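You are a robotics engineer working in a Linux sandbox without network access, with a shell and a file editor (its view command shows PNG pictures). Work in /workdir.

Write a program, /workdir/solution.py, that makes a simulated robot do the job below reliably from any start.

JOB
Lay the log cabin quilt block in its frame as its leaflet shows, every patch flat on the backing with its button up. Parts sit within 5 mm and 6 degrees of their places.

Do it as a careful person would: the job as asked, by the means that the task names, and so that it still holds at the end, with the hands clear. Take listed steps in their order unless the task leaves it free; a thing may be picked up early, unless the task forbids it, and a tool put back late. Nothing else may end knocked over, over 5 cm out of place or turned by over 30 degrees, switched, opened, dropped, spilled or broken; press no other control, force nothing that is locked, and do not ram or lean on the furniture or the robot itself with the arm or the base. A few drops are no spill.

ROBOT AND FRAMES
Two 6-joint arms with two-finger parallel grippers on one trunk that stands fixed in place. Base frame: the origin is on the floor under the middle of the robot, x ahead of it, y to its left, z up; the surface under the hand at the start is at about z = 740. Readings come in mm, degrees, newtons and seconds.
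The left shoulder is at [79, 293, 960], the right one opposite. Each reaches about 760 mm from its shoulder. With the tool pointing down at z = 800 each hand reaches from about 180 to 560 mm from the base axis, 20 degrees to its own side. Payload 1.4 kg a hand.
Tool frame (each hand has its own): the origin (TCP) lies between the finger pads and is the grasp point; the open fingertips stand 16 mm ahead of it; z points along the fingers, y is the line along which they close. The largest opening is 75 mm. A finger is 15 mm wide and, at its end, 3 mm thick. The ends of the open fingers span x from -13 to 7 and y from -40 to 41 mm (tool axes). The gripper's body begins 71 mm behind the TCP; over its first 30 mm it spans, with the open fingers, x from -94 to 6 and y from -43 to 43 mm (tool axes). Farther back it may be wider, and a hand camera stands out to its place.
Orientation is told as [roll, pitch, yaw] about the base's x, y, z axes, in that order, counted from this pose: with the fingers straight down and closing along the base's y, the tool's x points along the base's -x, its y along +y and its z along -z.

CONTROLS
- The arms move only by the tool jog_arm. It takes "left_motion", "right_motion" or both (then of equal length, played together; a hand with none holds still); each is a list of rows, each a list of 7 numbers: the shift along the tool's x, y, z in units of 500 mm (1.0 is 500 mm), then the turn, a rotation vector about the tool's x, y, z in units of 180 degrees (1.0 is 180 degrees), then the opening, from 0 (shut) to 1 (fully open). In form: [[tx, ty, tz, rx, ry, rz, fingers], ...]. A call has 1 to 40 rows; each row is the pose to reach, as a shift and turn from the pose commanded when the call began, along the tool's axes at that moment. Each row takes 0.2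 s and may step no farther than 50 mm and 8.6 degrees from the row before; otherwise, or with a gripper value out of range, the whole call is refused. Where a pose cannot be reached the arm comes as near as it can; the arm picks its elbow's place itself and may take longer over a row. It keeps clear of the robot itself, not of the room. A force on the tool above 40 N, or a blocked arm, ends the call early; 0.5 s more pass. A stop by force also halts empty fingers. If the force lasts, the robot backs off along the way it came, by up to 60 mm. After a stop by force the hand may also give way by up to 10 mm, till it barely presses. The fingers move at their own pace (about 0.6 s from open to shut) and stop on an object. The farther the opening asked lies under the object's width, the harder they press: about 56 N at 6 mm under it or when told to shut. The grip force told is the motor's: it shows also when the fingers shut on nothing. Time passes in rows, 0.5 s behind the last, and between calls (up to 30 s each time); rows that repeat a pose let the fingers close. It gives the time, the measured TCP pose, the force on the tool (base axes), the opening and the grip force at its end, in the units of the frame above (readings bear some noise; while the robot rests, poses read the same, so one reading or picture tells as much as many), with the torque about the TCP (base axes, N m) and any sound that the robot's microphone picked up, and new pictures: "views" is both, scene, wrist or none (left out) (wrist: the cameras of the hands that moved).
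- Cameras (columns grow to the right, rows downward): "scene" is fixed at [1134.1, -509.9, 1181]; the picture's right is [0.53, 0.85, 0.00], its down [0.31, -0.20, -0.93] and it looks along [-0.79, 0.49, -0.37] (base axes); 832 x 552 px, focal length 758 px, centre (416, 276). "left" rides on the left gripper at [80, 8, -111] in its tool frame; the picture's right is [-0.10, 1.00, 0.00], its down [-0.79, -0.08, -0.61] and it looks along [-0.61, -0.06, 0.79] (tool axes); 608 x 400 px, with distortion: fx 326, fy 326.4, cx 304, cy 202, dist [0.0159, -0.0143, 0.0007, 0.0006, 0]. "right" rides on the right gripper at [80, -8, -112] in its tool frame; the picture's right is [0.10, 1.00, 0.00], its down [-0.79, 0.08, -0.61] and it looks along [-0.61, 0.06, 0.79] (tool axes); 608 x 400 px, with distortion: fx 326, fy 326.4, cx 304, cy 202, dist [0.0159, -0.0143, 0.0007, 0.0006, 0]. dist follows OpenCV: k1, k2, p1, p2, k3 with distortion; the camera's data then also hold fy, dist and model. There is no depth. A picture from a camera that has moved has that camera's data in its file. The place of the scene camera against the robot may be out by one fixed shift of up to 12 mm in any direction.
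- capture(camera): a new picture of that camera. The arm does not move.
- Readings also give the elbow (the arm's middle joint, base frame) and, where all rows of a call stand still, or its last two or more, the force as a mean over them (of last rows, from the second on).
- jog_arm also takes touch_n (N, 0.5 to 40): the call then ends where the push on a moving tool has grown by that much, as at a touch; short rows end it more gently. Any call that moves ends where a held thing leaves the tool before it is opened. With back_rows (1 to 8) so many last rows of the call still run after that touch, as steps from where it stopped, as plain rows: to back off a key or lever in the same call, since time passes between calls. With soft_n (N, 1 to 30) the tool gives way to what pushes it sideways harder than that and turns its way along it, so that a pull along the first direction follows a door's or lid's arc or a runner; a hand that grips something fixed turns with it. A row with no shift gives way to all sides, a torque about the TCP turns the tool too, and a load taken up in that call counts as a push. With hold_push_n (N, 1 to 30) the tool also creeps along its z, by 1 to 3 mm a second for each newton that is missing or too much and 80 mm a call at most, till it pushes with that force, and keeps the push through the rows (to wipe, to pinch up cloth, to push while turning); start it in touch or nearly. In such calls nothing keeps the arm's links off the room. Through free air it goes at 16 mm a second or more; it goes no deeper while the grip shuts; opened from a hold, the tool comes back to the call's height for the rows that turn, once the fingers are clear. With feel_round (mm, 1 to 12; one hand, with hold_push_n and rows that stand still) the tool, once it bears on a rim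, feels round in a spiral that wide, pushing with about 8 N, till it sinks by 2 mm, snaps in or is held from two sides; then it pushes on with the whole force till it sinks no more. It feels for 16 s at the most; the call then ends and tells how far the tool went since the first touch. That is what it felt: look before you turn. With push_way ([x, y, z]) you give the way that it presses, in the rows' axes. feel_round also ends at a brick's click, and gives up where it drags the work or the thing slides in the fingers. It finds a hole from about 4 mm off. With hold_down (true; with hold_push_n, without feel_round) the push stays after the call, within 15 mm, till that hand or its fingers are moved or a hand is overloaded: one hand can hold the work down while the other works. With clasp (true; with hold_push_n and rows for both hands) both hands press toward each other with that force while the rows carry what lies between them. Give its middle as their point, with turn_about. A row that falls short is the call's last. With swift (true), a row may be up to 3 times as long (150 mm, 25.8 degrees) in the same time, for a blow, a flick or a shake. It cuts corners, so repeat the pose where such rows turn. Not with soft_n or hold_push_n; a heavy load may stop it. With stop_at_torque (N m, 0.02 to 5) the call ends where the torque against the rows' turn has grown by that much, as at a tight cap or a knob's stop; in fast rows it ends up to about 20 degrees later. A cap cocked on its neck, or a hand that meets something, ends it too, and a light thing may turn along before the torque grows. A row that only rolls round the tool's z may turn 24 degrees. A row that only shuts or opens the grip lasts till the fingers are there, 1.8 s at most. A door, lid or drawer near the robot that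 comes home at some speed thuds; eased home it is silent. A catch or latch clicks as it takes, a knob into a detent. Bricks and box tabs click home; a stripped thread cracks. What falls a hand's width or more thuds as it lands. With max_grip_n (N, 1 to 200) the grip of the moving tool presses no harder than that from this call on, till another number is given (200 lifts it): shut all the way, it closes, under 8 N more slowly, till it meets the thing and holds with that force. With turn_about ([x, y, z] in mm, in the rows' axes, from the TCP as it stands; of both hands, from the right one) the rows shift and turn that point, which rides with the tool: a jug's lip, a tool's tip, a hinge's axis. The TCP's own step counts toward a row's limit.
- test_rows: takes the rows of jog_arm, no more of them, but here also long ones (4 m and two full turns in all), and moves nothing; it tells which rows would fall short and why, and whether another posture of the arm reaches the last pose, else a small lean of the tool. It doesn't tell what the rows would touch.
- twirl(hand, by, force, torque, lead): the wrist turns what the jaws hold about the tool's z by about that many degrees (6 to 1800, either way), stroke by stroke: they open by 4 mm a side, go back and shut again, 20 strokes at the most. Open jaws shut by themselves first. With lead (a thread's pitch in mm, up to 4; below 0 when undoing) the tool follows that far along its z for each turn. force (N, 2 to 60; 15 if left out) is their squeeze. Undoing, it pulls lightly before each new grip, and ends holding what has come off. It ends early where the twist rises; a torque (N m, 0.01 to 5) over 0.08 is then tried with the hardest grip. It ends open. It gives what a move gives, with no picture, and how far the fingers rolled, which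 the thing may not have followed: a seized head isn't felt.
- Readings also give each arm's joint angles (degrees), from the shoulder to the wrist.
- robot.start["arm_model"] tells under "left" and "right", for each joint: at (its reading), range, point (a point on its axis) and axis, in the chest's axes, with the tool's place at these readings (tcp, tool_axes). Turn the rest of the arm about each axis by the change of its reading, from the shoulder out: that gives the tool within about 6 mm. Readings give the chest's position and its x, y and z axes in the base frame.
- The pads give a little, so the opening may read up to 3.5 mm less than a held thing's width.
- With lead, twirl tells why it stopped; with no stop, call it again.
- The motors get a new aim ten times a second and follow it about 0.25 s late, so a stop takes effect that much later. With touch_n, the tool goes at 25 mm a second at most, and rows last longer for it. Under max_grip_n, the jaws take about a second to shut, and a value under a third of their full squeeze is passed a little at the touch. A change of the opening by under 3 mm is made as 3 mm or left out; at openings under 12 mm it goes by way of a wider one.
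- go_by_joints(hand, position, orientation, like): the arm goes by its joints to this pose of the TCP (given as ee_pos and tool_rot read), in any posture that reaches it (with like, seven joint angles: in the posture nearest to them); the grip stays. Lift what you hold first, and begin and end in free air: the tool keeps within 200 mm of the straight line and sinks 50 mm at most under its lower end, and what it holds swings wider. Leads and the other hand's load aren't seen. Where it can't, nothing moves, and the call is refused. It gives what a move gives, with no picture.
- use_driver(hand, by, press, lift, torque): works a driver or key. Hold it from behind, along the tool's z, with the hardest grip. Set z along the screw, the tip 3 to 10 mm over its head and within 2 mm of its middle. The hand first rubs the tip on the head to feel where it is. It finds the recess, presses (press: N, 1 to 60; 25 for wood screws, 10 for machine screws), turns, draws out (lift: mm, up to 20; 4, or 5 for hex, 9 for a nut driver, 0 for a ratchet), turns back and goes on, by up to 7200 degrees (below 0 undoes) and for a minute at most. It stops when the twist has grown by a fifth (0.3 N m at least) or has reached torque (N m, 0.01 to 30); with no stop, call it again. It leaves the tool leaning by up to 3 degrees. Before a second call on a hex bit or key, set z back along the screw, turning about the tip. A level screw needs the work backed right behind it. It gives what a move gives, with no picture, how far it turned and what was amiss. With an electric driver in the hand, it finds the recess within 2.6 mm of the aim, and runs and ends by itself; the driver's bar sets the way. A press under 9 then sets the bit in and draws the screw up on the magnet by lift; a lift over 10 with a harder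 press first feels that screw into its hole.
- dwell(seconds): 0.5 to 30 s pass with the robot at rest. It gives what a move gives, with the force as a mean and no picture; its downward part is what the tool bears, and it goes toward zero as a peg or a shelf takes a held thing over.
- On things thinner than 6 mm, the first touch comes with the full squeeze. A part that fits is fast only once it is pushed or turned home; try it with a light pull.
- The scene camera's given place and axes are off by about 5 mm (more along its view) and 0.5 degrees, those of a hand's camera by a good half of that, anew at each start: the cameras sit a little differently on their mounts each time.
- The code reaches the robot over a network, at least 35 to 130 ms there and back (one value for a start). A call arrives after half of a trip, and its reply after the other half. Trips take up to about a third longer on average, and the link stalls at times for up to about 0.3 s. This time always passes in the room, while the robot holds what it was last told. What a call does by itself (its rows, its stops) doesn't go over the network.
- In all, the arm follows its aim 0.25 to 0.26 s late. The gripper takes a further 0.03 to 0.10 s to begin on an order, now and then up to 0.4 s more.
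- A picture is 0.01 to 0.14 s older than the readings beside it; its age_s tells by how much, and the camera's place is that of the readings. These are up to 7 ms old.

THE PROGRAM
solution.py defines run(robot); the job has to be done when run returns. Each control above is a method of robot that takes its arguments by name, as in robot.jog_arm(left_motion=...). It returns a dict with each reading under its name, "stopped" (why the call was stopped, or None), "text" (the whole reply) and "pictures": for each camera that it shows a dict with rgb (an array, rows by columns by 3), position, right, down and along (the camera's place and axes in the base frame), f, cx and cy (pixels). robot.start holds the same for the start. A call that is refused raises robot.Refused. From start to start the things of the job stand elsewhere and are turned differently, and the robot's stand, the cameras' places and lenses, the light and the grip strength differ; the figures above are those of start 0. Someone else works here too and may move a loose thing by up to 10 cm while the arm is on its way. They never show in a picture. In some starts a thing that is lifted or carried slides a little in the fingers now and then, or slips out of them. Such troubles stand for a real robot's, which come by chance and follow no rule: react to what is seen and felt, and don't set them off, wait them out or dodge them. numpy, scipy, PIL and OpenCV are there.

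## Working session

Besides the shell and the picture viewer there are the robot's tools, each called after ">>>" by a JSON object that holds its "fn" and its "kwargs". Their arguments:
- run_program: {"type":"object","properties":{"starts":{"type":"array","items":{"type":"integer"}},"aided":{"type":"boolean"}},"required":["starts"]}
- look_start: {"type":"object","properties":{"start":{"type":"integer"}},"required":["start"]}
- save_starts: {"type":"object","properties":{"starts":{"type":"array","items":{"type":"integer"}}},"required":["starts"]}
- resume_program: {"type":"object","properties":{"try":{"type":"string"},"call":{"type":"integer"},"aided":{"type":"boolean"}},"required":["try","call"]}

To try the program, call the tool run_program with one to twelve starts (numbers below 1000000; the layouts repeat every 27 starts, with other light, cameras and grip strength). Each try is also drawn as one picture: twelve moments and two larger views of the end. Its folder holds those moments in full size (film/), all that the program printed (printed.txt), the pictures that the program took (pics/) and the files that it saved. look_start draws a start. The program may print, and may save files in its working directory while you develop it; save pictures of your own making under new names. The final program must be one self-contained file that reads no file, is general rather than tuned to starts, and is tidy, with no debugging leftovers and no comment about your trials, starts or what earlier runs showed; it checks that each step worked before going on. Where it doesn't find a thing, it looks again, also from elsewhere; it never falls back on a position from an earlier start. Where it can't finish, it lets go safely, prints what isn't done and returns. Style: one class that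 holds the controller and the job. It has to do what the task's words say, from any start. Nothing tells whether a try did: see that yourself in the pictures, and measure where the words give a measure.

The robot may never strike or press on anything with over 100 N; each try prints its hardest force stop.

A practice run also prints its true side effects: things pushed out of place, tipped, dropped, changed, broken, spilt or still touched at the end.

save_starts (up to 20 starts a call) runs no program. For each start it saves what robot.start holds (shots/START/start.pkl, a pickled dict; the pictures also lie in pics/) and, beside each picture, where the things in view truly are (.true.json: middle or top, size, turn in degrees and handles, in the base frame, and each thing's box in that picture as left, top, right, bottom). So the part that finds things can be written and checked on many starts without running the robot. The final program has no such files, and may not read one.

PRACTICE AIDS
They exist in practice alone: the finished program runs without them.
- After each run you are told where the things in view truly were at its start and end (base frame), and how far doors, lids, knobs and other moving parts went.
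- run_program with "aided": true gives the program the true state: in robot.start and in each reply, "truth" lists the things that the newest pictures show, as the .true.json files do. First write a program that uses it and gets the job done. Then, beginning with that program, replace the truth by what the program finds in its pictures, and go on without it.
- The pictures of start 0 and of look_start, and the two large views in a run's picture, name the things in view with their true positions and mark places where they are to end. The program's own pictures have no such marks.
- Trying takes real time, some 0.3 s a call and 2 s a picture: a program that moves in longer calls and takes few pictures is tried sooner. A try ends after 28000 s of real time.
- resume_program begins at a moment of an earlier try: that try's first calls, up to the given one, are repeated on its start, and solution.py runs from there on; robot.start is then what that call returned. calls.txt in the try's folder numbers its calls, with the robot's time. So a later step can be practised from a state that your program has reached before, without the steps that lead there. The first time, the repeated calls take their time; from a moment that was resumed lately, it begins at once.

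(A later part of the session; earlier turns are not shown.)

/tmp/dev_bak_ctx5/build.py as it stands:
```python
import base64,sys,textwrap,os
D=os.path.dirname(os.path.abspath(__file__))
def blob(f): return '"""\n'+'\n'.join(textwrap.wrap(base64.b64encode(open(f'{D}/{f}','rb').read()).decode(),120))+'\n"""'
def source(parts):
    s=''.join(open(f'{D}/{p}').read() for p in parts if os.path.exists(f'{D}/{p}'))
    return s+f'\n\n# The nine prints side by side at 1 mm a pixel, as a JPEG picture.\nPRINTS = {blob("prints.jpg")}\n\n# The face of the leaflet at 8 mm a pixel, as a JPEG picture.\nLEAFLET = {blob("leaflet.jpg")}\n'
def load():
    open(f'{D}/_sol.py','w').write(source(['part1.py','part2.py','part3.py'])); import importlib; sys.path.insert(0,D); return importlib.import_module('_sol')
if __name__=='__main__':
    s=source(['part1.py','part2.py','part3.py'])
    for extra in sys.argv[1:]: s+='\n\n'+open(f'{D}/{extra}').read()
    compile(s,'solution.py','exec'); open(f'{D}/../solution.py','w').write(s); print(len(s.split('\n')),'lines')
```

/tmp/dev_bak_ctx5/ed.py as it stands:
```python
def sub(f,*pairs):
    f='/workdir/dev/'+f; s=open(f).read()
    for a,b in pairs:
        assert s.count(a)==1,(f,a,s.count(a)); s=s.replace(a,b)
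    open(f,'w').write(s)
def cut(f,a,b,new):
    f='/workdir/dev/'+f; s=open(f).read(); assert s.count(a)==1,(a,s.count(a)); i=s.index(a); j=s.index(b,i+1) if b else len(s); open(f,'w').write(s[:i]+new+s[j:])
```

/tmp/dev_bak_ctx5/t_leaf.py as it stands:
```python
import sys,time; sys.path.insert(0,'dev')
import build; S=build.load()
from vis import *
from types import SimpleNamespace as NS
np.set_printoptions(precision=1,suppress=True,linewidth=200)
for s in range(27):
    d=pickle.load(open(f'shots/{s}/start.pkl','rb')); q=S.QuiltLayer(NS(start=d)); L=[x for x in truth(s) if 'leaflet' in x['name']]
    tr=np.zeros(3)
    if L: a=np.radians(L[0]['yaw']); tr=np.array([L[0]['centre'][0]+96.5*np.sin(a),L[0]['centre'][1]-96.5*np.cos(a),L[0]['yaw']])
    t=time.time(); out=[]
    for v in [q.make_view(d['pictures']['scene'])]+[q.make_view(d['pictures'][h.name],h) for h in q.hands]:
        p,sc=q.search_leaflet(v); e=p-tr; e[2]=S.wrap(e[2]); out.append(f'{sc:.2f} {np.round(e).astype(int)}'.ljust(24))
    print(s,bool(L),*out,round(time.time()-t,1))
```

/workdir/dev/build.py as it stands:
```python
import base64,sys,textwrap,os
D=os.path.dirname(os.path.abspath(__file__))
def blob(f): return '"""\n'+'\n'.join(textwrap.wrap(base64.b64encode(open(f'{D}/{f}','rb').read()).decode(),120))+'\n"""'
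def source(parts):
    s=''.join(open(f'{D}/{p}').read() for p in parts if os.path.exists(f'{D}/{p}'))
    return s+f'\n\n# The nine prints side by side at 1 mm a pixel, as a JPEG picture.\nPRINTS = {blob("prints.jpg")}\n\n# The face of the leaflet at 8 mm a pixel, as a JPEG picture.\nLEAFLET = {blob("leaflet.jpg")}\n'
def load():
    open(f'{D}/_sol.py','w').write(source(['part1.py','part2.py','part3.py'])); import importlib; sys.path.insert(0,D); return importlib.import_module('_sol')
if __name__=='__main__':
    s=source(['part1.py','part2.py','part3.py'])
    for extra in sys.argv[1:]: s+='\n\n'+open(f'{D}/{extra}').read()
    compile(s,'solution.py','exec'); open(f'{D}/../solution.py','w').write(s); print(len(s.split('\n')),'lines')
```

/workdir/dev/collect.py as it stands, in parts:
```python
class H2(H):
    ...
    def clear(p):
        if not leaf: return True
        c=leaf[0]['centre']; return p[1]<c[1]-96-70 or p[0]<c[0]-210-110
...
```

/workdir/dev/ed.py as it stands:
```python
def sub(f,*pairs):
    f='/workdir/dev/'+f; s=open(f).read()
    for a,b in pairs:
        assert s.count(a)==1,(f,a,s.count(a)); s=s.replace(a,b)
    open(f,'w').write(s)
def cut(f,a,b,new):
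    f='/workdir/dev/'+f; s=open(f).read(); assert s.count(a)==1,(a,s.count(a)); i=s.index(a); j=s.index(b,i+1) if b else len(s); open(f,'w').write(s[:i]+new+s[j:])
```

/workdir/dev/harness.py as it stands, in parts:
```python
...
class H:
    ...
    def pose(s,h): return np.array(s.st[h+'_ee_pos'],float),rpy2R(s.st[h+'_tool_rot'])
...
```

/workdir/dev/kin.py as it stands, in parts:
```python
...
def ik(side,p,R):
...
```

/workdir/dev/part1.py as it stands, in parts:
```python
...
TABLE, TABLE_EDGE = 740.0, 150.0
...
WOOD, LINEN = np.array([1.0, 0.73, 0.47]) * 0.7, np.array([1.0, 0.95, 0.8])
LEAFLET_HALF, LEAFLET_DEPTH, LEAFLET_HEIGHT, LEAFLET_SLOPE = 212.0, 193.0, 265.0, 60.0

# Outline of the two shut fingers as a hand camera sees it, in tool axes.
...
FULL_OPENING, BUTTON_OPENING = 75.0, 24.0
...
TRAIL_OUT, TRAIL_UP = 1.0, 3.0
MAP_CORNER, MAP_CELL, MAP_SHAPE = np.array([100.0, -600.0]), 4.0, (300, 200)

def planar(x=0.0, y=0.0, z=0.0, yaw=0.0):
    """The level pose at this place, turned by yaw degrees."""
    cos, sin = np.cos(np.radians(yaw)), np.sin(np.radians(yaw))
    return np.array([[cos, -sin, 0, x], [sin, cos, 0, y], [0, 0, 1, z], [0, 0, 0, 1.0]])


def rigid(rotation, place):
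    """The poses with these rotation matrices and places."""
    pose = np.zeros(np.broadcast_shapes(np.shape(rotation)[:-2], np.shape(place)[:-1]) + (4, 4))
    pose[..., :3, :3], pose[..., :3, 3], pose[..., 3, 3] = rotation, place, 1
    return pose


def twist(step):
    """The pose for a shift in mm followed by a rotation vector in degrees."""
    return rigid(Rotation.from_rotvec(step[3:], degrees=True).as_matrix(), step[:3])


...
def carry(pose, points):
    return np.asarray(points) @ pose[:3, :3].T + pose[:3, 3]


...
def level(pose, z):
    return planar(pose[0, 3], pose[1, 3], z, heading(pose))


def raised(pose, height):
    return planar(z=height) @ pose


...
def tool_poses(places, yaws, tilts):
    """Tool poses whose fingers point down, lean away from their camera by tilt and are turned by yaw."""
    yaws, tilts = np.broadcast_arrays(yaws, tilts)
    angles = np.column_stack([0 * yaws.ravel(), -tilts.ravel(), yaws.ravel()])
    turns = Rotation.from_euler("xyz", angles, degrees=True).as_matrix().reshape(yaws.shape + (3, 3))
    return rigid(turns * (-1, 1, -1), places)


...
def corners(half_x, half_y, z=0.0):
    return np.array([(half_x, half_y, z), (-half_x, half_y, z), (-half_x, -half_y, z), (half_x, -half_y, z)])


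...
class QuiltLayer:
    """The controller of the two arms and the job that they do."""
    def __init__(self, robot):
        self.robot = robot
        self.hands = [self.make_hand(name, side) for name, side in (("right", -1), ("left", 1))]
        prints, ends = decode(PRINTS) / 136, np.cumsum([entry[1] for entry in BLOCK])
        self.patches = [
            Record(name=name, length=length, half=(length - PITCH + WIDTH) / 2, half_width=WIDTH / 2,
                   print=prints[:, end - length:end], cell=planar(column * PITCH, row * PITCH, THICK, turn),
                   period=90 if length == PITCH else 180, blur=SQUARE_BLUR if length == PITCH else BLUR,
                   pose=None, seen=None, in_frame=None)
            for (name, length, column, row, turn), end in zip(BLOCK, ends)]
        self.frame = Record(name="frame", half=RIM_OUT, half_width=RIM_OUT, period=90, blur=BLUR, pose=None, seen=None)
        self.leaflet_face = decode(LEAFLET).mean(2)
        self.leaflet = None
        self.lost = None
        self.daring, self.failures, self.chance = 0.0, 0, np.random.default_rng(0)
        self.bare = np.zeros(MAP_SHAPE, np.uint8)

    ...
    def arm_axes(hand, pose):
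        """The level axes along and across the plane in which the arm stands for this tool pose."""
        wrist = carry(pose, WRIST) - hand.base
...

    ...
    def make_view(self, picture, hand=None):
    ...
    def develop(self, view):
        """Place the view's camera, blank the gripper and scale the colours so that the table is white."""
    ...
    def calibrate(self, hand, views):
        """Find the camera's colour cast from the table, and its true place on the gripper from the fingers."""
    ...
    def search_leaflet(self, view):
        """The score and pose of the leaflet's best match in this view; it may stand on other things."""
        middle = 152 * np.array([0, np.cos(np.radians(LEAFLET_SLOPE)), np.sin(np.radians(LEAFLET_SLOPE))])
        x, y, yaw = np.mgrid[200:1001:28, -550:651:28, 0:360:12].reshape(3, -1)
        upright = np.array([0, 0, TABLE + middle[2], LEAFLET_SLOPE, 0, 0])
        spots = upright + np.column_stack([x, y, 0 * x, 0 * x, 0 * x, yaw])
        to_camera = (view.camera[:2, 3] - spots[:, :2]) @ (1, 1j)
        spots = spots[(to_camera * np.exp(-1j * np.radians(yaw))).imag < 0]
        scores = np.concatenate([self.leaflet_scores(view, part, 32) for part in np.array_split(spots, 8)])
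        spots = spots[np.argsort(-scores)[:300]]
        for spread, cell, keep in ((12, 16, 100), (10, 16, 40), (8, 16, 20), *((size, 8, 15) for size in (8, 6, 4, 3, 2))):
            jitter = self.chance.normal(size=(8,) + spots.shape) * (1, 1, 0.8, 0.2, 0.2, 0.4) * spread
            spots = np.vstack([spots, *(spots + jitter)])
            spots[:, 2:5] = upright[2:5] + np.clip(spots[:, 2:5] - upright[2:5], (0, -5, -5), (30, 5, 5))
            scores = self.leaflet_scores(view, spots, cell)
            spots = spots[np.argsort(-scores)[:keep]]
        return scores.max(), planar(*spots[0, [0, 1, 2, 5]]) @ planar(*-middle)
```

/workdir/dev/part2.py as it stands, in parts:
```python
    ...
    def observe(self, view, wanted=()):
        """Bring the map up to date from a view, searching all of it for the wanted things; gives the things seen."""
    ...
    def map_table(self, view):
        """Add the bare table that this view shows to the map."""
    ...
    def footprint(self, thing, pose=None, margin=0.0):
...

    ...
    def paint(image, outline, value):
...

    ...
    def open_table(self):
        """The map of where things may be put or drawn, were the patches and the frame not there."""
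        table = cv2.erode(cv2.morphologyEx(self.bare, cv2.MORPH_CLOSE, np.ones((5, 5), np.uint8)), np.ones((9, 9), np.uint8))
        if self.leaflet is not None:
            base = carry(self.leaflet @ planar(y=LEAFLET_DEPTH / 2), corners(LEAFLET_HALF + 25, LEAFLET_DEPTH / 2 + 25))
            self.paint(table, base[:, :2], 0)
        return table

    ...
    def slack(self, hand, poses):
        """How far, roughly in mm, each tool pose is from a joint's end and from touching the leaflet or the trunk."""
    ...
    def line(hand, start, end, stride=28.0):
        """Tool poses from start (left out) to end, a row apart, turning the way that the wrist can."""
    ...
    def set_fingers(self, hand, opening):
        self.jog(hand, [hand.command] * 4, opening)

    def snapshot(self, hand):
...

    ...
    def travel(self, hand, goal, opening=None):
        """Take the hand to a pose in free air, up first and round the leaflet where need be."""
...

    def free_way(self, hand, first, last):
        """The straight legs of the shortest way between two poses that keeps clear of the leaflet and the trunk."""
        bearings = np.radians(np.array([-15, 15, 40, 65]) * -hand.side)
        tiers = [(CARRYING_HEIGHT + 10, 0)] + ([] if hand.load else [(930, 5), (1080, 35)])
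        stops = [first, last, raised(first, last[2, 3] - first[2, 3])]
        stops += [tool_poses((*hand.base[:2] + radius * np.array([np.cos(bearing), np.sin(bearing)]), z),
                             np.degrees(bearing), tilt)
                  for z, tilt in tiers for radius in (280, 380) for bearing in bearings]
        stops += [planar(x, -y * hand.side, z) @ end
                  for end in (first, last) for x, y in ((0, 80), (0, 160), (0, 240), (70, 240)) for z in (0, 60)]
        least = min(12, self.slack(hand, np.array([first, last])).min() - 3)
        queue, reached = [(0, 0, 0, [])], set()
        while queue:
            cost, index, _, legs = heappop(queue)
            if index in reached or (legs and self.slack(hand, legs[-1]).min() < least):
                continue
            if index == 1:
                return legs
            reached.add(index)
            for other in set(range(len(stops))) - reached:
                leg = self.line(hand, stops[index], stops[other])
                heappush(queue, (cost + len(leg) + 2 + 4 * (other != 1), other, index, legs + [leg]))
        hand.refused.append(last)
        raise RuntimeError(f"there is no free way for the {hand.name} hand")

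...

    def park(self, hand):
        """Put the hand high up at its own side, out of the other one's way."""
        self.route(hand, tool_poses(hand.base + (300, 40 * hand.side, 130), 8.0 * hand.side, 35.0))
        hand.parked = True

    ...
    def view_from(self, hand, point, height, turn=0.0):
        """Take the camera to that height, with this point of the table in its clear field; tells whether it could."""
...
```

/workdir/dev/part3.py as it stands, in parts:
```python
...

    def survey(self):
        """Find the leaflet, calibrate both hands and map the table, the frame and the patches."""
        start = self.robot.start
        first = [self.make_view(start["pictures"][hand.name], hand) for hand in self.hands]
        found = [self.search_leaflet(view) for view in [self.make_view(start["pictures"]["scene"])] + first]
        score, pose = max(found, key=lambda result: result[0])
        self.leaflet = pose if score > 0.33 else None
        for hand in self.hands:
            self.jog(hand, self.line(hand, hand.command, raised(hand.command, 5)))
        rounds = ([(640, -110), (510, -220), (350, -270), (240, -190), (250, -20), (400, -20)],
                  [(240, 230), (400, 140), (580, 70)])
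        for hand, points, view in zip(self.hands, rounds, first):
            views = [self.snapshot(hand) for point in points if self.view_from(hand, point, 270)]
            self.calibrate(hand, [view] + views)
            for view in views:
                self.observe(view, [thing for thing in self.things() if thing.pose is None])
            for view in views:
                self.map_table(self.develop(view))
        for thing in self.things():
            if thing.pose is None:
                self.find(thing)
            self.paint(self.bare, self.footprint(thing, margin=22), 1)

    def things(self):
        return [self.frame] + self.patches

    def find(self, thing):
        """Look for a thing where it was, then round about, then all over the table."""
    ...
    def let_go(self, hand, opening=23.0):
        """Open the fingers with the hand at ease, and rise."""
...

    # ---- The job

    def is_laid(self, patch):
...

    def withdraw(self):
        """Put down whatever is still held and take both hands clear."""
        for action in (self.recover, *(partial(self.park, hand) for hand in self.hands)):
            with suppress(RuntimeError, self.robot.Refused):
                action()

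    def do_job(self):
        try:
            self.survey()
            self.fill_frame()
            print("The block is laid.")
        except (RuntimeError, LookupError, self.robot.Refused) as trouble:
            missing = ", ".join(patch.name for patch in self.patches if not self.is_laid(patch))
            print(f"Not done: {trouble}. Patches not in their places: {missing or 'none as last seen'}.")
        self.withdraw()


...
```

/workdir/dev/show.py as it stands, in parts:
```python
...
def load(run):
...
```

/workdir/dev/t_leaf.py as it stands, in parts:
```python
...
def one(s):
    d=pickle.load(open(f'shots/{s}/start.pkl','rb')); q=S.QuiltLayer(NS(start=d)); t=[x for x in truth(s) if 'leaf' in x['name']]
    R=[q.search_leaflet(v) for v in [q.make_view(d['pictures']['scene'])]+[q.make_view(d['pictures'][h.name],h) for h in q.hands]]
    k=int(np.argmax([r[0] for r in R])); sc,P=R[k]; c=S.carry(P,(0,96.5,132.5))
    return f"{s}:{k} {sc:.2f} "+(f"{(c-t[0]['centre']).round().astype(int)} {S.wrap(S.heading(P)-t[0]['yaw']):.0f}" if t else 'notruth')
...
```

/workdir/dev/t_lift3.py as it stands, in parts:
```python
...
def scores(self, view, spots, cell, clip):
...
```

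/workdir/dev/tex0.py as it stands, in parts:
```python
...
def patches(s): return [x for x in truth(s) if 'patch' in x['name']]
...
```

```bash
cd /workdir && python - <<'E'
import sys; sys.path.insert(0,'dev')
from ed import *
sub('part1.py',
("""LEAFLET_HALF, LEAFLET_DEPTH, LEAFLET_HEIGHT, LEAFLET_SLOPE = 212.0, 193.0, 265.0, 60.0
""","""# The leaflet is a board that leans back over its foot; its origin is the middle of the board's lower edge.
LEAFLET_HALF, LEAFLET_DEPTH, LEAFLET_HEIGHT, LEAFLET_SLOPE = 212.0, 193.0, 265.0, 60.0
BOARD_MIDDLE = np.array([0.0, 76.0, 131.6])
"""),
("""        self.leaflet = None
        self.lost = None
""","""        self.leaflet = self.leaflet_home = self.holder = self.lost = None
"""),
('''        """The score and pose of the leaflet's best match in this view; it may stand on other things."""
        middle = 152 * np.array([0, np.cos(np.radians(LEAFLET_SLOPE)), np.sin(np.radians(LEAFLET_SLOPE))])
''','''        """The score of the leaflet's best match in this view, and the pose of its face; it may stand on things."""
'''),
("TABLE + middle[2], LEAFLET_SLOPE","TABLE + BOARD_MIDDLE[2], LEAFLET_SLOPE"),
("""        return scores.max(), planar(*spots[0, [0, 1, 2, 5]]) @ planar(*-middle)
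""","""        return scores.max(), rigid(Rotation.from_euler("xyz", spots[0, 3:], degrees=True).as_matrix(), spots[0, :3])
"""))
sub('part2.py',
("""        least = min(12, self.slack(hand, np.array([first, last])).min() - 3)
        queue, reached = [(0, 0, 0, [])], set()
        while queue:
            cost, index, _, legs = heappop(queue)
            if index in reached or (legs and self.slack(hand, legs[-1]).min() < least):
                continue
""","""        ends = np.array([first, last])
        tightest = self.slack(hand, ends) - 3

        def is_clear(leg):
            needed = (tightest + 0.1 * norm(leg[:, None, :3, 3] - ends[:, :3, 3], axis=2)).min(1)
            return (self.slack(hand, leg) >= np.minimum(needed, 12)).all()

        queue, reached = [(0, 0, 0, [])], set()
        while queue:
            cost, index, _, legs = heappop(queue)
            if index in reached or (legs and not is_clear(legs[-1])):
                continue
"""),
('''    def park(self, hand):
''','''    def back_off(self, hand):
        """Rise straight up, as the hand may stand close by the leaflet, leaning no more than the wrist needs."""
        poses = np.array([raised(hand.command, 45) @ twist(np.r_[0, 0, 0, 0, -tilt, 0]) for tilt in (0, 10, 20, 30)])
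        self.jog(hand, self.line(hand, hand.command, poses[np.minimum(self.slack(hand, poses), 12).argmax()], 16))

    def park(self, hand):
'''))
cut('part3.py','    def survey(self):','    def things(self):','''    def scene_view(self):
        return self.make_view(self.robot.capture(camera="scene")["pictures"]["scene"])

    def find_leaflet(self, views):
        """Note where the leaflet stands, if one of these views shows it; gives the pose of its face."""
        score, face = max(map(self.search_leaflet, views), key=lambda result: result[0])
        self.leaflet = level(face, face[2, 3]) @ planar(*-BOARD_MIDDLE) if score > 0.33 else None
        return face

    def nearest_hand(self, point):
        return min(self.hands, key=lambda hand: norm(hand.base[:2] - point[:2]))

    def survey(self):
        """Find the leaflet, calibrate the hands and map the table, the frame and the patches."""
        pictures = self.robot.start["pictures"]
        first = {hand.name: self.make_view(pictures[hand.name], hand) for hand in self.hands}
        face = self.find_leaflet([self.make_view(pictures["scene"]), *first.values()])
        self.leaflet_home = self.leaflet
        for hand in self.hands:
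            self.back_off(hand)
        if self.leaflet_covers_work():
            self.lift_leaflet(face)
        for hand in self.hands:
            points = [point for point in SURVEY if self.nearest_hand(point) is hand]
            views = [self.snapshot(hand) for point in points if self.view_from(hand, point, 270)]
            self.calibrate(hand, [first[hand.name]] + views)
            for view in views:
                self.observe(view, [thing for thing in self.things() if thing.pose is None])
            for view in views:
                self.map_table(self.develop(view))
        for thing in self.things():
            if thing.pose is None:
                self.find(thing)
            self.paint(self.bare, self.footprint(thing, margin=22), 1)

''')
sub('part1.py',("MAP_CORNER, MAP_CELL","""# The points of the table that are looked at first.
SURVEY = [(640, -110), (510, -220), (350, -270), (240, -190), (250, -20), (400, -20), (240, 230), (400, 140), (580, 70)]
MAP_CORNER, MAP_CELL"""))
sub('part3.py',
("""        if self.leaflet is not None:
            x, y = (inv(self.leaflet) @ place)[:2, 3]
""","""        if self.leaflet_home is not None:
            x, y = (inv(self.leaflet_home) @ place)[:2, 3]
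"""),
('''    # ---- The job
''','''    # ---- Holding the leaflet

    def leaflet_covers_work(self):
        """Whether the leaflet stands between the arms, where it covers things and leaves no room to work."""
        return self.leaflet is not None and all(abs(carry(self.leaflet, BOARD_MIDDLE)[:2]) < (600, 120))

    def plan_lift(self, hand, face):
        """Tool poses, a row apart, that lift the leaflet by its top edge and swing it out about the shoulder."""
        edge = face @ twist(np.r_[0, norm(BOARD_MIDDLE), 0, -90, 0, 0])
        grip = min(edge @ tool_poses((0, 0, -28), (0, 180), 20), key=lambda pose: pose[0, 0])
        outward = self.arm_axes(hand, grip)[:, 0]
        lifted = planar(*outward * 20) @ raised(grip, 70)
        swings = [planar(*hand.base, angle * hand.side) @ planar(*-hand.base) for angle in range(2, 77, 2)]
        return np.array([grip, *self.line(hand, grip, lifted, 8), *(swings @ lifted)])

    def lift_leaflet(self, face):
        """Have one hand hold the leaflet out at its side, which leaves the work to the other."""
        for _ in range(3):
            hand, stand = self.nearest_hand(carry(face, (0, norm(BOARD_MIDDLE), 0))), self.leaflet
            way = self.plan_lift(hand, face)
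            self.travel(hand, planar(*face[:3, 1] * 85) @ way[0], FULL_OPENING)
            self.jog(hand, [*self.line(hand, hand.command, way[0], 8), way[0]])
            self.holder = (hand, way)
            self.set_fingers(hand, 0.0)
            self.jog(hand, way)
            face = self.find_leaflet([self.scene_view()])
            if not self.leaflet_covers_work():
                self.leaflet = level(way[-1] @ inv(way[0]) @ stand, TABLE)
                self.hands = [other for other in self.hands if other is not hand]
                return
            self.holder = None
        raise RuntimeError("the leaflet cannot be lifted off the work")

    def return_leaflet(self):
        """Swing the leaflet back, if it is held, and stand it where it stood."""
        if self.holder:
            (hand, way), self.holder, self.leaflet = self.holder, None, self.leaflet_home
            reached = norm(way[:, :3, 3] - hand.command[:3, 3], axis=1).argmin()
            self.jog(hand, [*way[reached::-1], *self.line(hand, way[0], raised(way[0], -25), 4)])
            self.let_go(hand, FULL_OPENING)
            self.jog(hand, self.line(hand, hand.command, hand.command @ planar(z=-50), 12))
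            self.park(hand)
            self.find_leaflet([self.scene_view()])
            if not self.leaflet_covers_work():
                raise RuntimeError("the leaflet does not stand in its place again")

    # ---- The job
'''))
cut('part3.py','    def withdraw(self):','    def do_job(self):','''    def withdraw(self):
        """Put down whatever is still held and take both hands clear."""
        for action in (self.recover, *(partial(self.park, hand) for hand in self.hands), self.return_leaflet):
            try:
                action()
            except (RuntimeError, self.robot.Refused) as trouble:
                print(f"Not done: {trouble}.")

''')
E
sed -i 's/sc,q.leaflet=q.search_leaflet(q.make_view(d\[.pictures.\]\[.scene.\]))/q.face=q.find_leaflet([q.make_view(d["pictures"]["scene"])]); q.leaflet_home=q.leaflet/' dev/t_plan.py; grep -n find_leaflet dev/t_plan.py; tail -12 dev/t_plan.py; cat > dev/t_lift5.py <<'E'
import sys,os,time; os.chdir('/workdir'); sys.path.insert(0,'dev')
from case import *
from kin import ik
np.set_printoptions(precision=0,suppress=True,linewidth=200)
for s in (3,30,57,84,111,138):
    d=pickle.load(open(f'shots/{s}/start.pkl','rb')); q=S.QuiltLayer(NS(start=d)); log=[]
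    def jog(hand,poses,opening=None,**k):
        poses=np.array(list(poses)); hand.command=hand.reading=poses[-1]; log.append(f"{hand.name[0]}{poses[-1][:3,3]} n{len(poses)} s{q.slack(hand,poses).min():.0f}")
    q.jog=jog
    face=q.find_leaflet([q.make_view(d['pictures']['scene'])]); print(s,'top',S.carry(face,(0,152,0)),q.leaflet_covers_work())
    for h in q.hands: q.back_off(h)
    h=q.nearest_hand(S.carry(face,(0,152,0))); way=q.plan_lift(h,face)
    q.travel(h,S.planar(*face[:3,1]*85)@way[0]); L=q.leaflet; q.leaflet=None
    print(' ',log); print('  ',q.slack(h,way)[[0,5,10,20,30,-1]],way[-1][:3,3],ik(-1,way[-1][:3,3],way[-1][:3,:3])[1], S.carry(way[-1]@S.inv(way[0])@L,S.corners(212,96.5)+(0,96.5,0)).tolist().__len__(),S.carry(way[-1]@S.inv(way[0])@L,S.corners(212,96.5)+(0,96.5,0))[:,:2].ravel())
E
python dev/t_lift5.py
```

```text
10:    q.face=q.find_leaflet([q.make_view(d["pictures"]["scene"])]); q.leaflet_home=q.leaflet
                b=q.in_the_way(place,10)
                if not b: break
                aside(min(b,key=lambda p:p.pose[0,3]),place,q.corridor(place,22))
            h,g=q.plan_draw(place,8) or q.plan_draw(place,-10); go(h,q.frame.pose@g,place@g); out.append(f'F{h.name[0]}{np.degrees(np.arccos(-g[2,2])):.0f}'); q.frame.pose=place
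        for p in q.patches:
            for _ in range(3):
                pl=q.plan_lay(p,10) or q.plan_lay(p,3)
                if pl: break
                aside(p,q.frame.pose,q.footprint(q.frame,margin=10))
            h,g,c=pl; go(h,p.pose@g,q.frame.pose@c@g); p.pose=q.frame.pose@c; p.in_frame=c; out.append(f'{h.name[0]}{np.degrees(np.arccos(min(1,-g[2,2]))):.0f}')
    except Exception as e: out.append(repr(e))
    print(s,*out,q.rows,f'{time.time()-t0:.0f}s',flush=True)
3 top [ 445. -166. 1018.] True
  ['r[ 398. -303.  927.] n3 s2', 'l[ 322.   90. 1004.] n3 s49', 'l[ 360.  340. 1090.] n15 s49', 'r[ 447. -193. 1069.] n21 s2']
   [100.  70.  40.  40.  40.  40.] [ 304. -656. 1064.] [-66.  24.  61.  70.  25.  14.] 4 [ 177. -479.  322. -877.  503. -811.  359. -413.]
30 top [ 421. -142. 1028.] True
  ['r[ 400. -222. 1002.] n3 s-31', 'l[ 357.  172. 1003.] n3 s12', 'l[ 360.  340. 1090.] n12 s12', 'r[ 422. -167. 1079.] n11 s-28']
   [108.  77.  45.  45.  45.  45.] [ 322. -625. 1073.] [-61.  20.  64.  70.  20.  20.] 4 [ 196. -444.  330. -847.  513. -786.  379. -384.]
57 top [ 438. -140. 1020.] True
  ['r[ 398. -303.  927.] n3 s23', 'l[ 317.  107. 1004.] n3 s14', 'l[ 360.  340. 1090.] n15 s14', 'r[ 439. -164. 1071.] n22 s22']
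   [101.  71.  40.  40.  40.  40.] [ 328. -642. 1065.] [-61.  24.  61.  69.  20.  18.] 4 [ 197. -467.  343. -865.  524. -799.  379. -401.]
84 top [ 443. -137. 1031.] True
  ['r[ 294. -161. 1080.] n4 s-16', 'l[ 315.  110. 1004.] n3 s17', 'l[ 360.  340. 1090.] n14 s17', 'r[ 445. -163. 1082.] n11 s17']
   [87. 57. 26. 26. 26. 26.] [ 333. -646. 1076.] [-62.  28.  53.  74.  22.  19.] 4 [ 206. -465.  345. -866.  527. -803.  389. -402.]
111 top [ 439. -135. 1021.] True
  ['r[ 398. -303.  927.] n3 s31', 'l[ 316.  112. 1033.] n3 s25', 'l[ 360.  340. 1090.] n14 s25', 'r[ 441. -160. 1072.] n22 s21']
   [97. 67. 36. 36. 36. 36.] [ 333. -642. 1065.] [-61.  25.  59.  70.  20.  20.] 4 [ 207. -461.  342. -863.  525. -801.  390. -399.]
138 top [ 437. -148. 1017.] True
  ['r[ 398. -300.  927.] n3 s17', 'l[ 308.  128. 1003.] n3 s20', 'l[ 360.  340. 1090.] n14 s20', 'r[ 440. -175. 1068.] n21 s17']
   [101.  72.  41.  41.  41.  41.] [ 320. -642. 1063.] [-63.  24.  61.  70.  23.  18.] 4 [ 194. -460.  333. -861.  515. -797.  376. -397.]
```

```bash
cd /workdir && python - <<'E'
import sys; sys.path.insert(0,'dev')
from ed import *
sub('part3.py',("""            way = self.plan_lift(hand, face)
""","""            way = self.plan_lift(hand, face)
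            self.park(hand)
"""))
sub('part1.py',("""        for spread, cell, keep in ((12, 16, 100), (10, 16, 40), (8, 16, 20), *((size, 8, 15) for size in (8, 6, 4, 3, 2))):
""","""        rounds = [(12, 16, 100), (10, 16, 40), (8, 16, 20)] + [(spread, 8, 15) for spread in np.geomspace(8, 1.5, 12)]
        for spread, cell, keep in rounds:
"""))
E
python dev/t_lift5.py | grep top; time python dev/t_leaf.py 2>&1 | tail -3
```

```text
3 top [ 436. -162. 1035.] True
30 top [ 424. -143. 1026.] True
57 top [ 432. -138. 1033.] True
84 top [ 439. -136. 1032.] True
111 top [ 437. -136. 1022.] True
138 top [ 439. -147. 1016.] True
0:0 0.81 [-3 -87 149] 0; 1:0 0.77 [-5 -77 155] -0; 2:0 0.74 [ 0 -105 150] -1; 3:0 0.61 [0 78 151] 1; 4:0 0.79 [-5 -105 148] -0; 5:0 0.80 [-4 -80 150] -0; 6:0 0.76 [7 -93 148] -1; 7:0 0.84 [11 -87 149] 0; 8:0 0.83 [3 -79 149] -0; 9:0 0.76 [-4 -96 148] 0; 10:0 0.78 [1 -70 150] -0; 11:0 0.58 [33 -111 149] -1; 12:0 0.83 [-3 -89 148] -0; 13:0 0.80 [-15 -78 150] -1; 14:0 0.84 notruth; 15:0 0.83 [-16 -91 149] 1; 16:0 0.85 [-3 -89 150] 0; 17:0 0.78 [3 -92 149] 0; 18:0 0.78 [-5 -104 150] -0; 19:0 0.83 [-5 -73 149] -0; 20:0 0.80 [-1 -97 148] -0; 21:0 0.85 [11 -87 152] -0; 22:0 0.77 [-15 -78 150] -0; 23:0 0.65 notruth; 24:0 0.82 [-1 -102 149] -1; 25:0 0.73 [-5 -70 151] 0; 26:0 0.81 [-9 -74 149] -0; 27:0 0.77 [-14 -77 149] 0; 28:0 0.79 [-11 -78 150] 1; 29:0 0.80 [-9 -81 148] 0; 30:0 0.66 [-9 98 137] 0; 31:0 0.78 [ 6 -108 149] -2; 32:0 0.78 [-18 -88 156] 0; 33:0 0.77 [-1 -104 150] -1; 34:0 0.82 [-12 -87 148] 1; 35:0 0.79 [3 -90 149] 1; 36:0 0.78 [0 -91 149] -0; 37:0 0.79 [-5 -79 148] 0; 38:0 0.80 [ 4 -105 149] -1; 39:0 0.84 [-6 -87 152] -0
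real	0m56.134s
user	1m40.764s
sys	0m8.866s
```

```bash
cd /workdir && sed -i 's/sc,P=R\[k\]; c=/sc,P=R[k]; P=S.level(P,P[2,3])@S.planar(*-S.BOARD_MIDDLE); c=/' dev/t_leaf.py && (python dev/t_plan.py 0 1 2 4 5 6 7 8 9 10 11 12 13 > /tmp/a.txt & python dev/t_plan.py 15 16 17 18 19 20 21 22 24 25 26 > /tmp/b.txt; wait; cat /tmp/a.txt /tmp/b.txt | tr -s ' '); python dev/build.py debug.py
```

```text
0 [ 480. -195.] [pir0] [pur10] Fl25 r5 [yel5] r5 r5 r0 r0 r0 r10 r10 r0 768 5s
1 [ 420. -225.] [pir10] [pur35] [crr10] Fr30 r0 r10 r0 r10 r0 r5 r10 r0 [pur35] r0 738 4s
2 [ 510. -210.] [rer0] [pir0] Fr30 r0 r5 !10 noway !10 [whl5] r5 r10 r5 r0 r5 r15 r20 772 6s
4 [ 510. -180.] [rer10] [pul5] [pir53] Fl50 r5 r20 [whl5] r0 r0 [bll5] r5 r5 r15 r5 r0 940 9s
5 [465. 75.] [crl0] [pul25] Fl30 l5 l5 l15 l10 l5 l15 l15 r20 r20 595 4s
6 [345. -60.] [whr0] [crr5] [yer0] [grl10] [pur35] [rer10] Fl40 l5 r0 r0 r5 r0 r5 r0 l5 r5 972 7s
7 [ 435. -150.] [whr0] [pul20] [crr5] [rer20] Fr30 r5 r0 r0 r0 r0 r0 r5 r20 r0 736 5s
8 [345. -60.] [crr0] [pur20] Fl20 l5 l5 r10 r5 r10 r0 r5 r0 r5 658 4s
9 [435. 45.] [yel0] [crl10] [grl10] Fl25 l5 l10 l5 l5 !10 [bll25] l5 [pir30] l5 l5 l10 l10 724 6s
10 [345. 60.] [tel5] [crr0] [whr5] [pur20] Fl15 l0 r0 r0 l0 l0 r20 r15 l10 r5 800 6s
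11 [ 480. -210.] [ter0] Fr45 !10 [rel45] r0 r0 r0 r0 r5 r20 r0 r20 [pul5] r5 797 5s
12 [ 450. -225.] [pir5] [whr0] Fr20 r0 r5 r0 r5 r15 r0 r5 [grl45] r0 [pul20] r0 784 5s
13 [ 450. -210.] [yer0] [pur20] [rer0] [whr30] Fr30 r0 r0 r5 r10 r5 r0 r20 r0 r5 712 5s
15 [ 420. -225.] [pul30] [pil5] Fr15 [rel25] r0 [yel5] r0 !10 [whr20] r0 r0 r5 r5 r5 r5 [pul25] r5 925 6s
16 [405. 0.] [pur0] [pir0] Fr25 l10 l5 l10 [ter30] r0 r10 r0 r10 r20 r5 648 4s
17 [ 390. -225.] [whr0] [pir5] [blr10] Fr45 r0 r5 r0 [tel30] r0 r10 r10 r10 r20 [pul20] r0 802 6s
18 [405. -15.] [crl10] [blr30] [yer5] Fl35 r0 r0 r0 l0 r15 r0 r10 l5 l15 798 6s
19 [ 480. -210.] [crr5] [pur10] Fl30 r0 r20 r5 r20 [bll5] r0 r5 r0 [grl0] r5 r0 841 6s
20 [ 480. -225.] [crr5] [pir5] Fr30 r0 [yel5] r5 r0 r10 r20 r0 r0 r15 r10 657 4s
21 [ 510. -180.] [whr0] [pur20] Fr30 [rel25] r0 r20 r0 r5 r0 r15 r0 r20 r0 746 5s
22 [405. -15.] [crr0] [grl5] [whr5] [pul5] Fl25 r0 r0 r5 r10 r20 l0 r5 r10 l10 924 6s
24 [ 435. -225.] [crr5] [blr5] [pul20] [pir10] [rer30] Fr30 r0 r10 r0 r0 r5 r5 r5 r0 r20 781 5s
25 [ 510. -225.] [blr0] [rer0] [whr20] Fr25 r0 r10 r5 r5 r15 r5 r0 r0 r20 636 5s
26 [ 405. -210.] [blr5] [pur30] [pir5] Fr35 r0 r0 r0 r5 r5 r0 r0 r10 [pur30] r0 738 5s
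1743 lines
```

>>> {"fn": "run_program", "kwargs": {"starts": [3,30,84,4,31,11], "aided": true}}

```text
start 3: the program ran to its end; ended at 631 s after 272 calls; force stops 0; side effects: none; picture: runs/027_start3/film.png
truly, at the start (base frame, mm): quilt block frame middle [645.0, -30.0, 749.0], turned -146.0 degrees; square patch middle [381.0, 4.0, 753.0], turned -107.0 degrees; square patch middle [198.0, 178.0, 753.0], turned 37.0 degrees; strip patch middle [354.0, -247.0, 753.0], turned -40.0 degrees; strip patch middle [267.0, 8.0, 753.0], turned 97.0 degrees; strip patch middle [357.0, 95.0, 753.0], turned -19.0 degrees; strip patch middle [259.0, 111.0, 753.0], turned -176.0 degrees; strip patch middle [456.0, 71.0, 753.0], turned -22.0 degrees; quilt block leaflet middle [423.0, -98.0, 897.0], turned -176.0 degrees
truly, at the end (base frame, mm): quilt block frame middle [466.0, 205.0, 749.0], turned -147.0 degrees; square patch middle [466.0, 206.0, 761.0], turned 123.0 degrees; square patch middle [450.0, 231.0, 761.0], turned -57.0 degrees; strip patch middle [482.0, 234.0, 761.0], turned -147.0 degrees; strip patch middle [494.0, 189.0, 761.0], turned 123.0 degrees; strip patch middle [440.0, 190.0, 761.0], turned 33.0 degrees; strip patch middle [434.0, 257.0, 761.0], turned -58.0 degrees; strip patch middle [508.0, 251.0, 761.0], turned -148.0 degrees; strip patch middle [511.0, 164.0, 761.0], turned -57.0 degrees; strip patch middle [415.0, 173.0, 761.0], turned 33.0 degrees; quilt block leaflet middle [421.0, -126.0, 873.0], turned -172.0 degrees
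The block is laid.
272 calls 752 s

start 30: the program ran to its end; ended at 606 s after 260 calls; force stops 0; side effects: none; picture: runs/027_start30/film.png
truly, at the start (base frame, mm): quilt block frame middle [645.0, -30.0, 749.0], turned -146.0 degrees; square patch middle [381.0, 4.0, 753.0], turned -107.0 degrees; square patch middle [198.0, 178.0, 753.0], turned 37.0 degrees; strip patch middle [354.0, -247.0, 753.0], turned -40.0 degrees; strip patch middle [267.0, 8.0, 753.0], turned 97.0 degrees; strip patch middle [357.0, 95.0, 753.0], turned -19.0 degrees; strip patch middle [259.0, 111.0, 753.0], turned -176.0 degrees; strip patch middle [456.0, 71.0, 753.0], turned -22.0 degrees; quilt block leaflet middle [423.0, -98.0, 897.0], turned -176.0 degrees
truly, at the end (base frame, mm): quilt block frame middle [463.0, 210.0, 749.0], turned -147.0 degrees; square patch middle [463.0, 211.0, 761.0], turned -57.0 degrees; square patch middle [447.0, 235.0, 761.0], turned -57.0 degrees; strip patch middle [480.0, 239.0, 761.0], turned -147.0 degrees; strip patch middle [492.0, 194.0, 761.0], turned 123.0 degrees; strip patch middle [438.0, 195.0, 761.0], turned 33.0 degrees; strip patch middle [431.0, 261.0, 761.0], turned -57.0 degrees; strip patch middle [505.0, 256.0, 761.0], turned -147.0 degrees; strip patch middle [509.0, 169.0, 761.0], turned -57.0 degrees; strip patch middle [413.0, 178.0, 761.0], turned 33.0 degrees; quilt block leaflet middle [424.0, -125.0, 873.0], turned -173.0 degrees
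The block is laid.
260 calls 697 s

start 84: the program ran to its end; ended at 114 s after 37 calls; force stops 0; side effects: none; picture: runs/027_start84/film.png
truly, at the start (base frame, mm): quilt block frame middle [645.0, -30.0, 749.0], turned -146.0 degrees; square patch middle [381.0, 4.0, 753.0], turned -107.0 degrees; square patch middle [198.0, 178.0, 753.0], turned 37.0 degrees; strip patch middle [354.0, -247.0, 753.0], turned -40.0 degrees; strip patch middle [267.0, 8.0, 753.0], turned 97.0 degrees; strip patch middle [357.0, 95.0, 753.0], turned -19.0 degrees; strip patch middle [259.0, 111.0, 753.0], turned -176.0 degrees; strip patch middle [456.0, 71.0, 753.0], turned -22.0 degrees; quilt block leaflet middle [422.0, -100.0, 898.0], turned -175.0 degrees
truly, at the end (base frame, mm): quilt block frame middle [645.0, -30.0, 749.0], turned -146.0 degrees; square patch middle [381.0, 4.0, 753.0], turned -107.0 degrees; square patch middle [198.0, 178.0, 753.0], turned 37.0 degrees; strip patch middle [354.0, -247.0, 753.0], turned -40.0 degrees; strip patch middle [267.0, 8.0, 753.0], turned 97.0 degrees; strip patch middle [357.0, 95.0, 753.0], turned -19.0 degrees; strip patch middle [472.0, -132.0, 753.0], turned -14.0 degrees; strip patch middle [259.0, 111.0, 753.0], turned -176.0 degrees; strip patch middle [365.0, -121.0, 753.0], turned -50.0 degrees; strip patch middle [456.0, 71.0, 753.0], turned -22.0 degrees; quilt block leaflet middle [428.0, -111.0, 898.0], turned -172.0 degrees
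Trying again: there is no way to draw the frame within reach.
Trying again: there is no way to draw the frame within reach.
Trying again: there is no way to draw the frame within reach.
Trying again: there is no way to draw the frame within reach.
Trying again: there is no way to draw the frame within reach.
Not done: there is no way to draw the frame within reach. Patches not in their places: red, yellow, white, teal, blue, pink, cream, green, purple.
37 calls 134 s

start 4: the program ran to its end; ended at 138 s after 44 calls; force stops 0; side effects: none; picture: runs/027_start4/film.png
truly, at the start (base frame, mm): quilt block frame middle [740.0, 128.0, 749.0], turned 69.0 degrees; square patch middle [529.0, -16.0, 753.0], turned 97.0 degrees; square patch middle [362.0, 137.0, 753.0], turned -66.0 degrees; strip patch middle [365.0, 224.0, 753.0], turned 13.0 degrees; strip patch middle [312.0, 59.0, 753.0], turned -10.0 degrees; strip patch middle [473.0, 137.0, 753.0], turned -7.0 degrees; strip patch middle [724.0, -93.0, 753.0], turned 58.0 degrees; strip patch middle [433.0, 17.0, 753.0], turned 97.0 degrees; strip patch middle [377.0, -154.0, 753.0], turned -6.0 degrees; strip patch middle [539.0, 136.0, 753.0], turned 176.0 degrees; quilt block leaflet middle [595.0, 374.0, 873.0], turned 0.0 degrees
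truly, at the end (base frame, mm): quilt block frame middle [740.0, 128.0, 749.0], turned 69.0 degrees; square patch middle [529.0, -16.0, 753.0], turned 97.0 degrees; square patch middle [362.0, 137.0, 753.0], turned -66.0 degrees; strip patch middle [365.0, 224.0, 753.0], turned 13.0 degrees; strip patch middle [312.0, 59.0, 753.0], turned -10.0 degrees; strip patch middle [473.0, 137.0, 753.0], turned -7.0 degrees; strip patch middle [724.0, -93.0, 753.0], turned 58.0 degrees; strip patch middle [433.0, 17.0, 753.0], turned 97.0 degrees; strip patch middle [387.0, -109.0, 753.0], turned 88.0 degrees; strip patch middle [539.0, 136.0, 753.0], turned 176.0 degrees; quilt block leaflet middle [595.0, 374.0, 873.0], turned 0.0 degrees
Trying again: there is no way to draw the frame within reach.
Trying again: there is no way to draw the frame within reach.
Trying again: there is no way to draw the frame within reach.
Trying again: there is no way to draw the frame within reach.
Trying again: there is no way to draw the frame within reach.
Not done: there is no way to draw the frame within reach. Patches not in their places: red, yellow, white, teal, blue, pink, cream, green, purple.
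44 calls 147 s

start 31: the program ran to its end; ended at 836 s after 350 calls; force stops 0; side effects: none; picture: runs/027_start31/film.png
truly, at the start (base frame, mm): quilt block frame middle [740.0, 128.0, 749.0], turned 69.0 degrees; square patch middle [529.0, -17.0, 753.0], turned 97.0 degrees; square patch middle [362.0, 137.0, 753.0], turned -66.0 degrees; strip patch middle [365.0, 224.0, 753.0], turned 13.0 degrees; strip patch middle [313.0, 59.0, 753.0], turned -10.0 degrees; strip patch middle [473.0, 137.0, 753.0], turned -7.0 degrees; strip patch middle [724.0, -93.0, 753.0], turned 58.0 degrees; strip patch middle [433.0, 17.0, 753.0], turned 97.0 degrees; strip patch middle [377.0, -154.0, 753.0], turned -6.0 degrees; strip patch middle [539.0, 136.0, 753.0], turned 176.0 degrees; quilt block leaflet middle [595.0, 374.0, 873.0], turned 0.0 degrees
truly, at the end (base frame, mm): quilt block frame middle [498.0, -118.0, 749.0], turned 72.0 degrees; square patch middle [498.0, -118.0, 761.0], turned 72.0 degrees; square patch middle [470.0, -109.0, 761.0], turned -108.0 degrees; strip patch middle [493.0, -85.0, 761.0], turned 72.0 degrees; strip patch middle [531.0, -113.0, 761.0], turned -18.0 degrees; strip patch middle [489.0, -146.0, 761.0], turned 72.0 degrees; strip patch middle [441.0, -99.0, 761.0], turned -18.0 degrees; strip patch middle [502.0, -56.0, 761.0], turned -108.0 degrees; strip patch middle [560.0, -122.0, 761.0], turned 162.0 degrees; strip patch middle [480.0, -175.0, 761.0], turned -108.0 degrees; quilt block leaflet middle [595.0, 374.0, 873.0], turned 0.0 degrees
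Trying again: the teal was not where expected.
The block is laid.
350 calls 737 s

start 11: the program ran to its end; ended at 725 s after 314 calls; force stops 0; side effects: none; picture: runs/027_start11/film.png
truly, at the start (base frame, mm): quilt block frame middle [709.0, -20.0, 749.0], turned 111.0 degrees; square patch middle [683.0, 152.0, 753.0], turned 153.0 degrees; square patch middle [304.0, -172.0, 753.0], turned -132.0 degrees; strip patch middle [344.0, -33.0, 753.0], turned -127.0 degrees; strip patch middle [416.0, -187.0, 753.0], turned 89.0 degrees; strip patch middle [325.0, 62.0, 753.0], turned 65.0 degrees; strip patch middle [515.0, 19.0, 753.0], turned -64.0 degrees; strip patch middle [428.0, 3.0, 753.0], turned -3.0 degrees; strip patch middle [319.0, 197.0, 753.0], turned -33.0 degrees; strip patch middle [472.0, 113.0, 753.0], turned -96.0 degrees; quilt block leaflet middle [629.0, 294.0, 873.0], turned 3.0 degrees
truly, at the end (base frame, mm): quilt block frame middle [451.0, -193.0, 749.0], turned 125.0 degrees; square patch middle [451.0, -193.0, 761.0], turned -56.0 degrees; square patch middle [435.0, -168.0, 761.0], turned 124.0 degrees; strip patch middle [467.0, -164.0, 761.0], turned -146.0 degrees; strip patch middle [480.0, -209.0, 761.0], turned 124.0 degrees; strip patch middle [427.0, -209.0, 761.0], turned 34.0 degrees; strip patch middle [418.0, -143.0, 761.0], turned -56.0 degrees; strip patch middle [492.0, -146.0, 761.0], turned 34.0 degrees; strip patch middle [498.0, -233.0, 761.0], turned -55.0 degrees; strip patch middle [402.0, -227.0, 761.0], turned -146.0 degrees; quilt block leaflet middle [629.0, 294.0, 873.0], turned 3.0 degrees
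Trying again: the red is out of this grip's reach.
Trying again: the red was not where expected.
The block is laid.
314 calls 654 s
```

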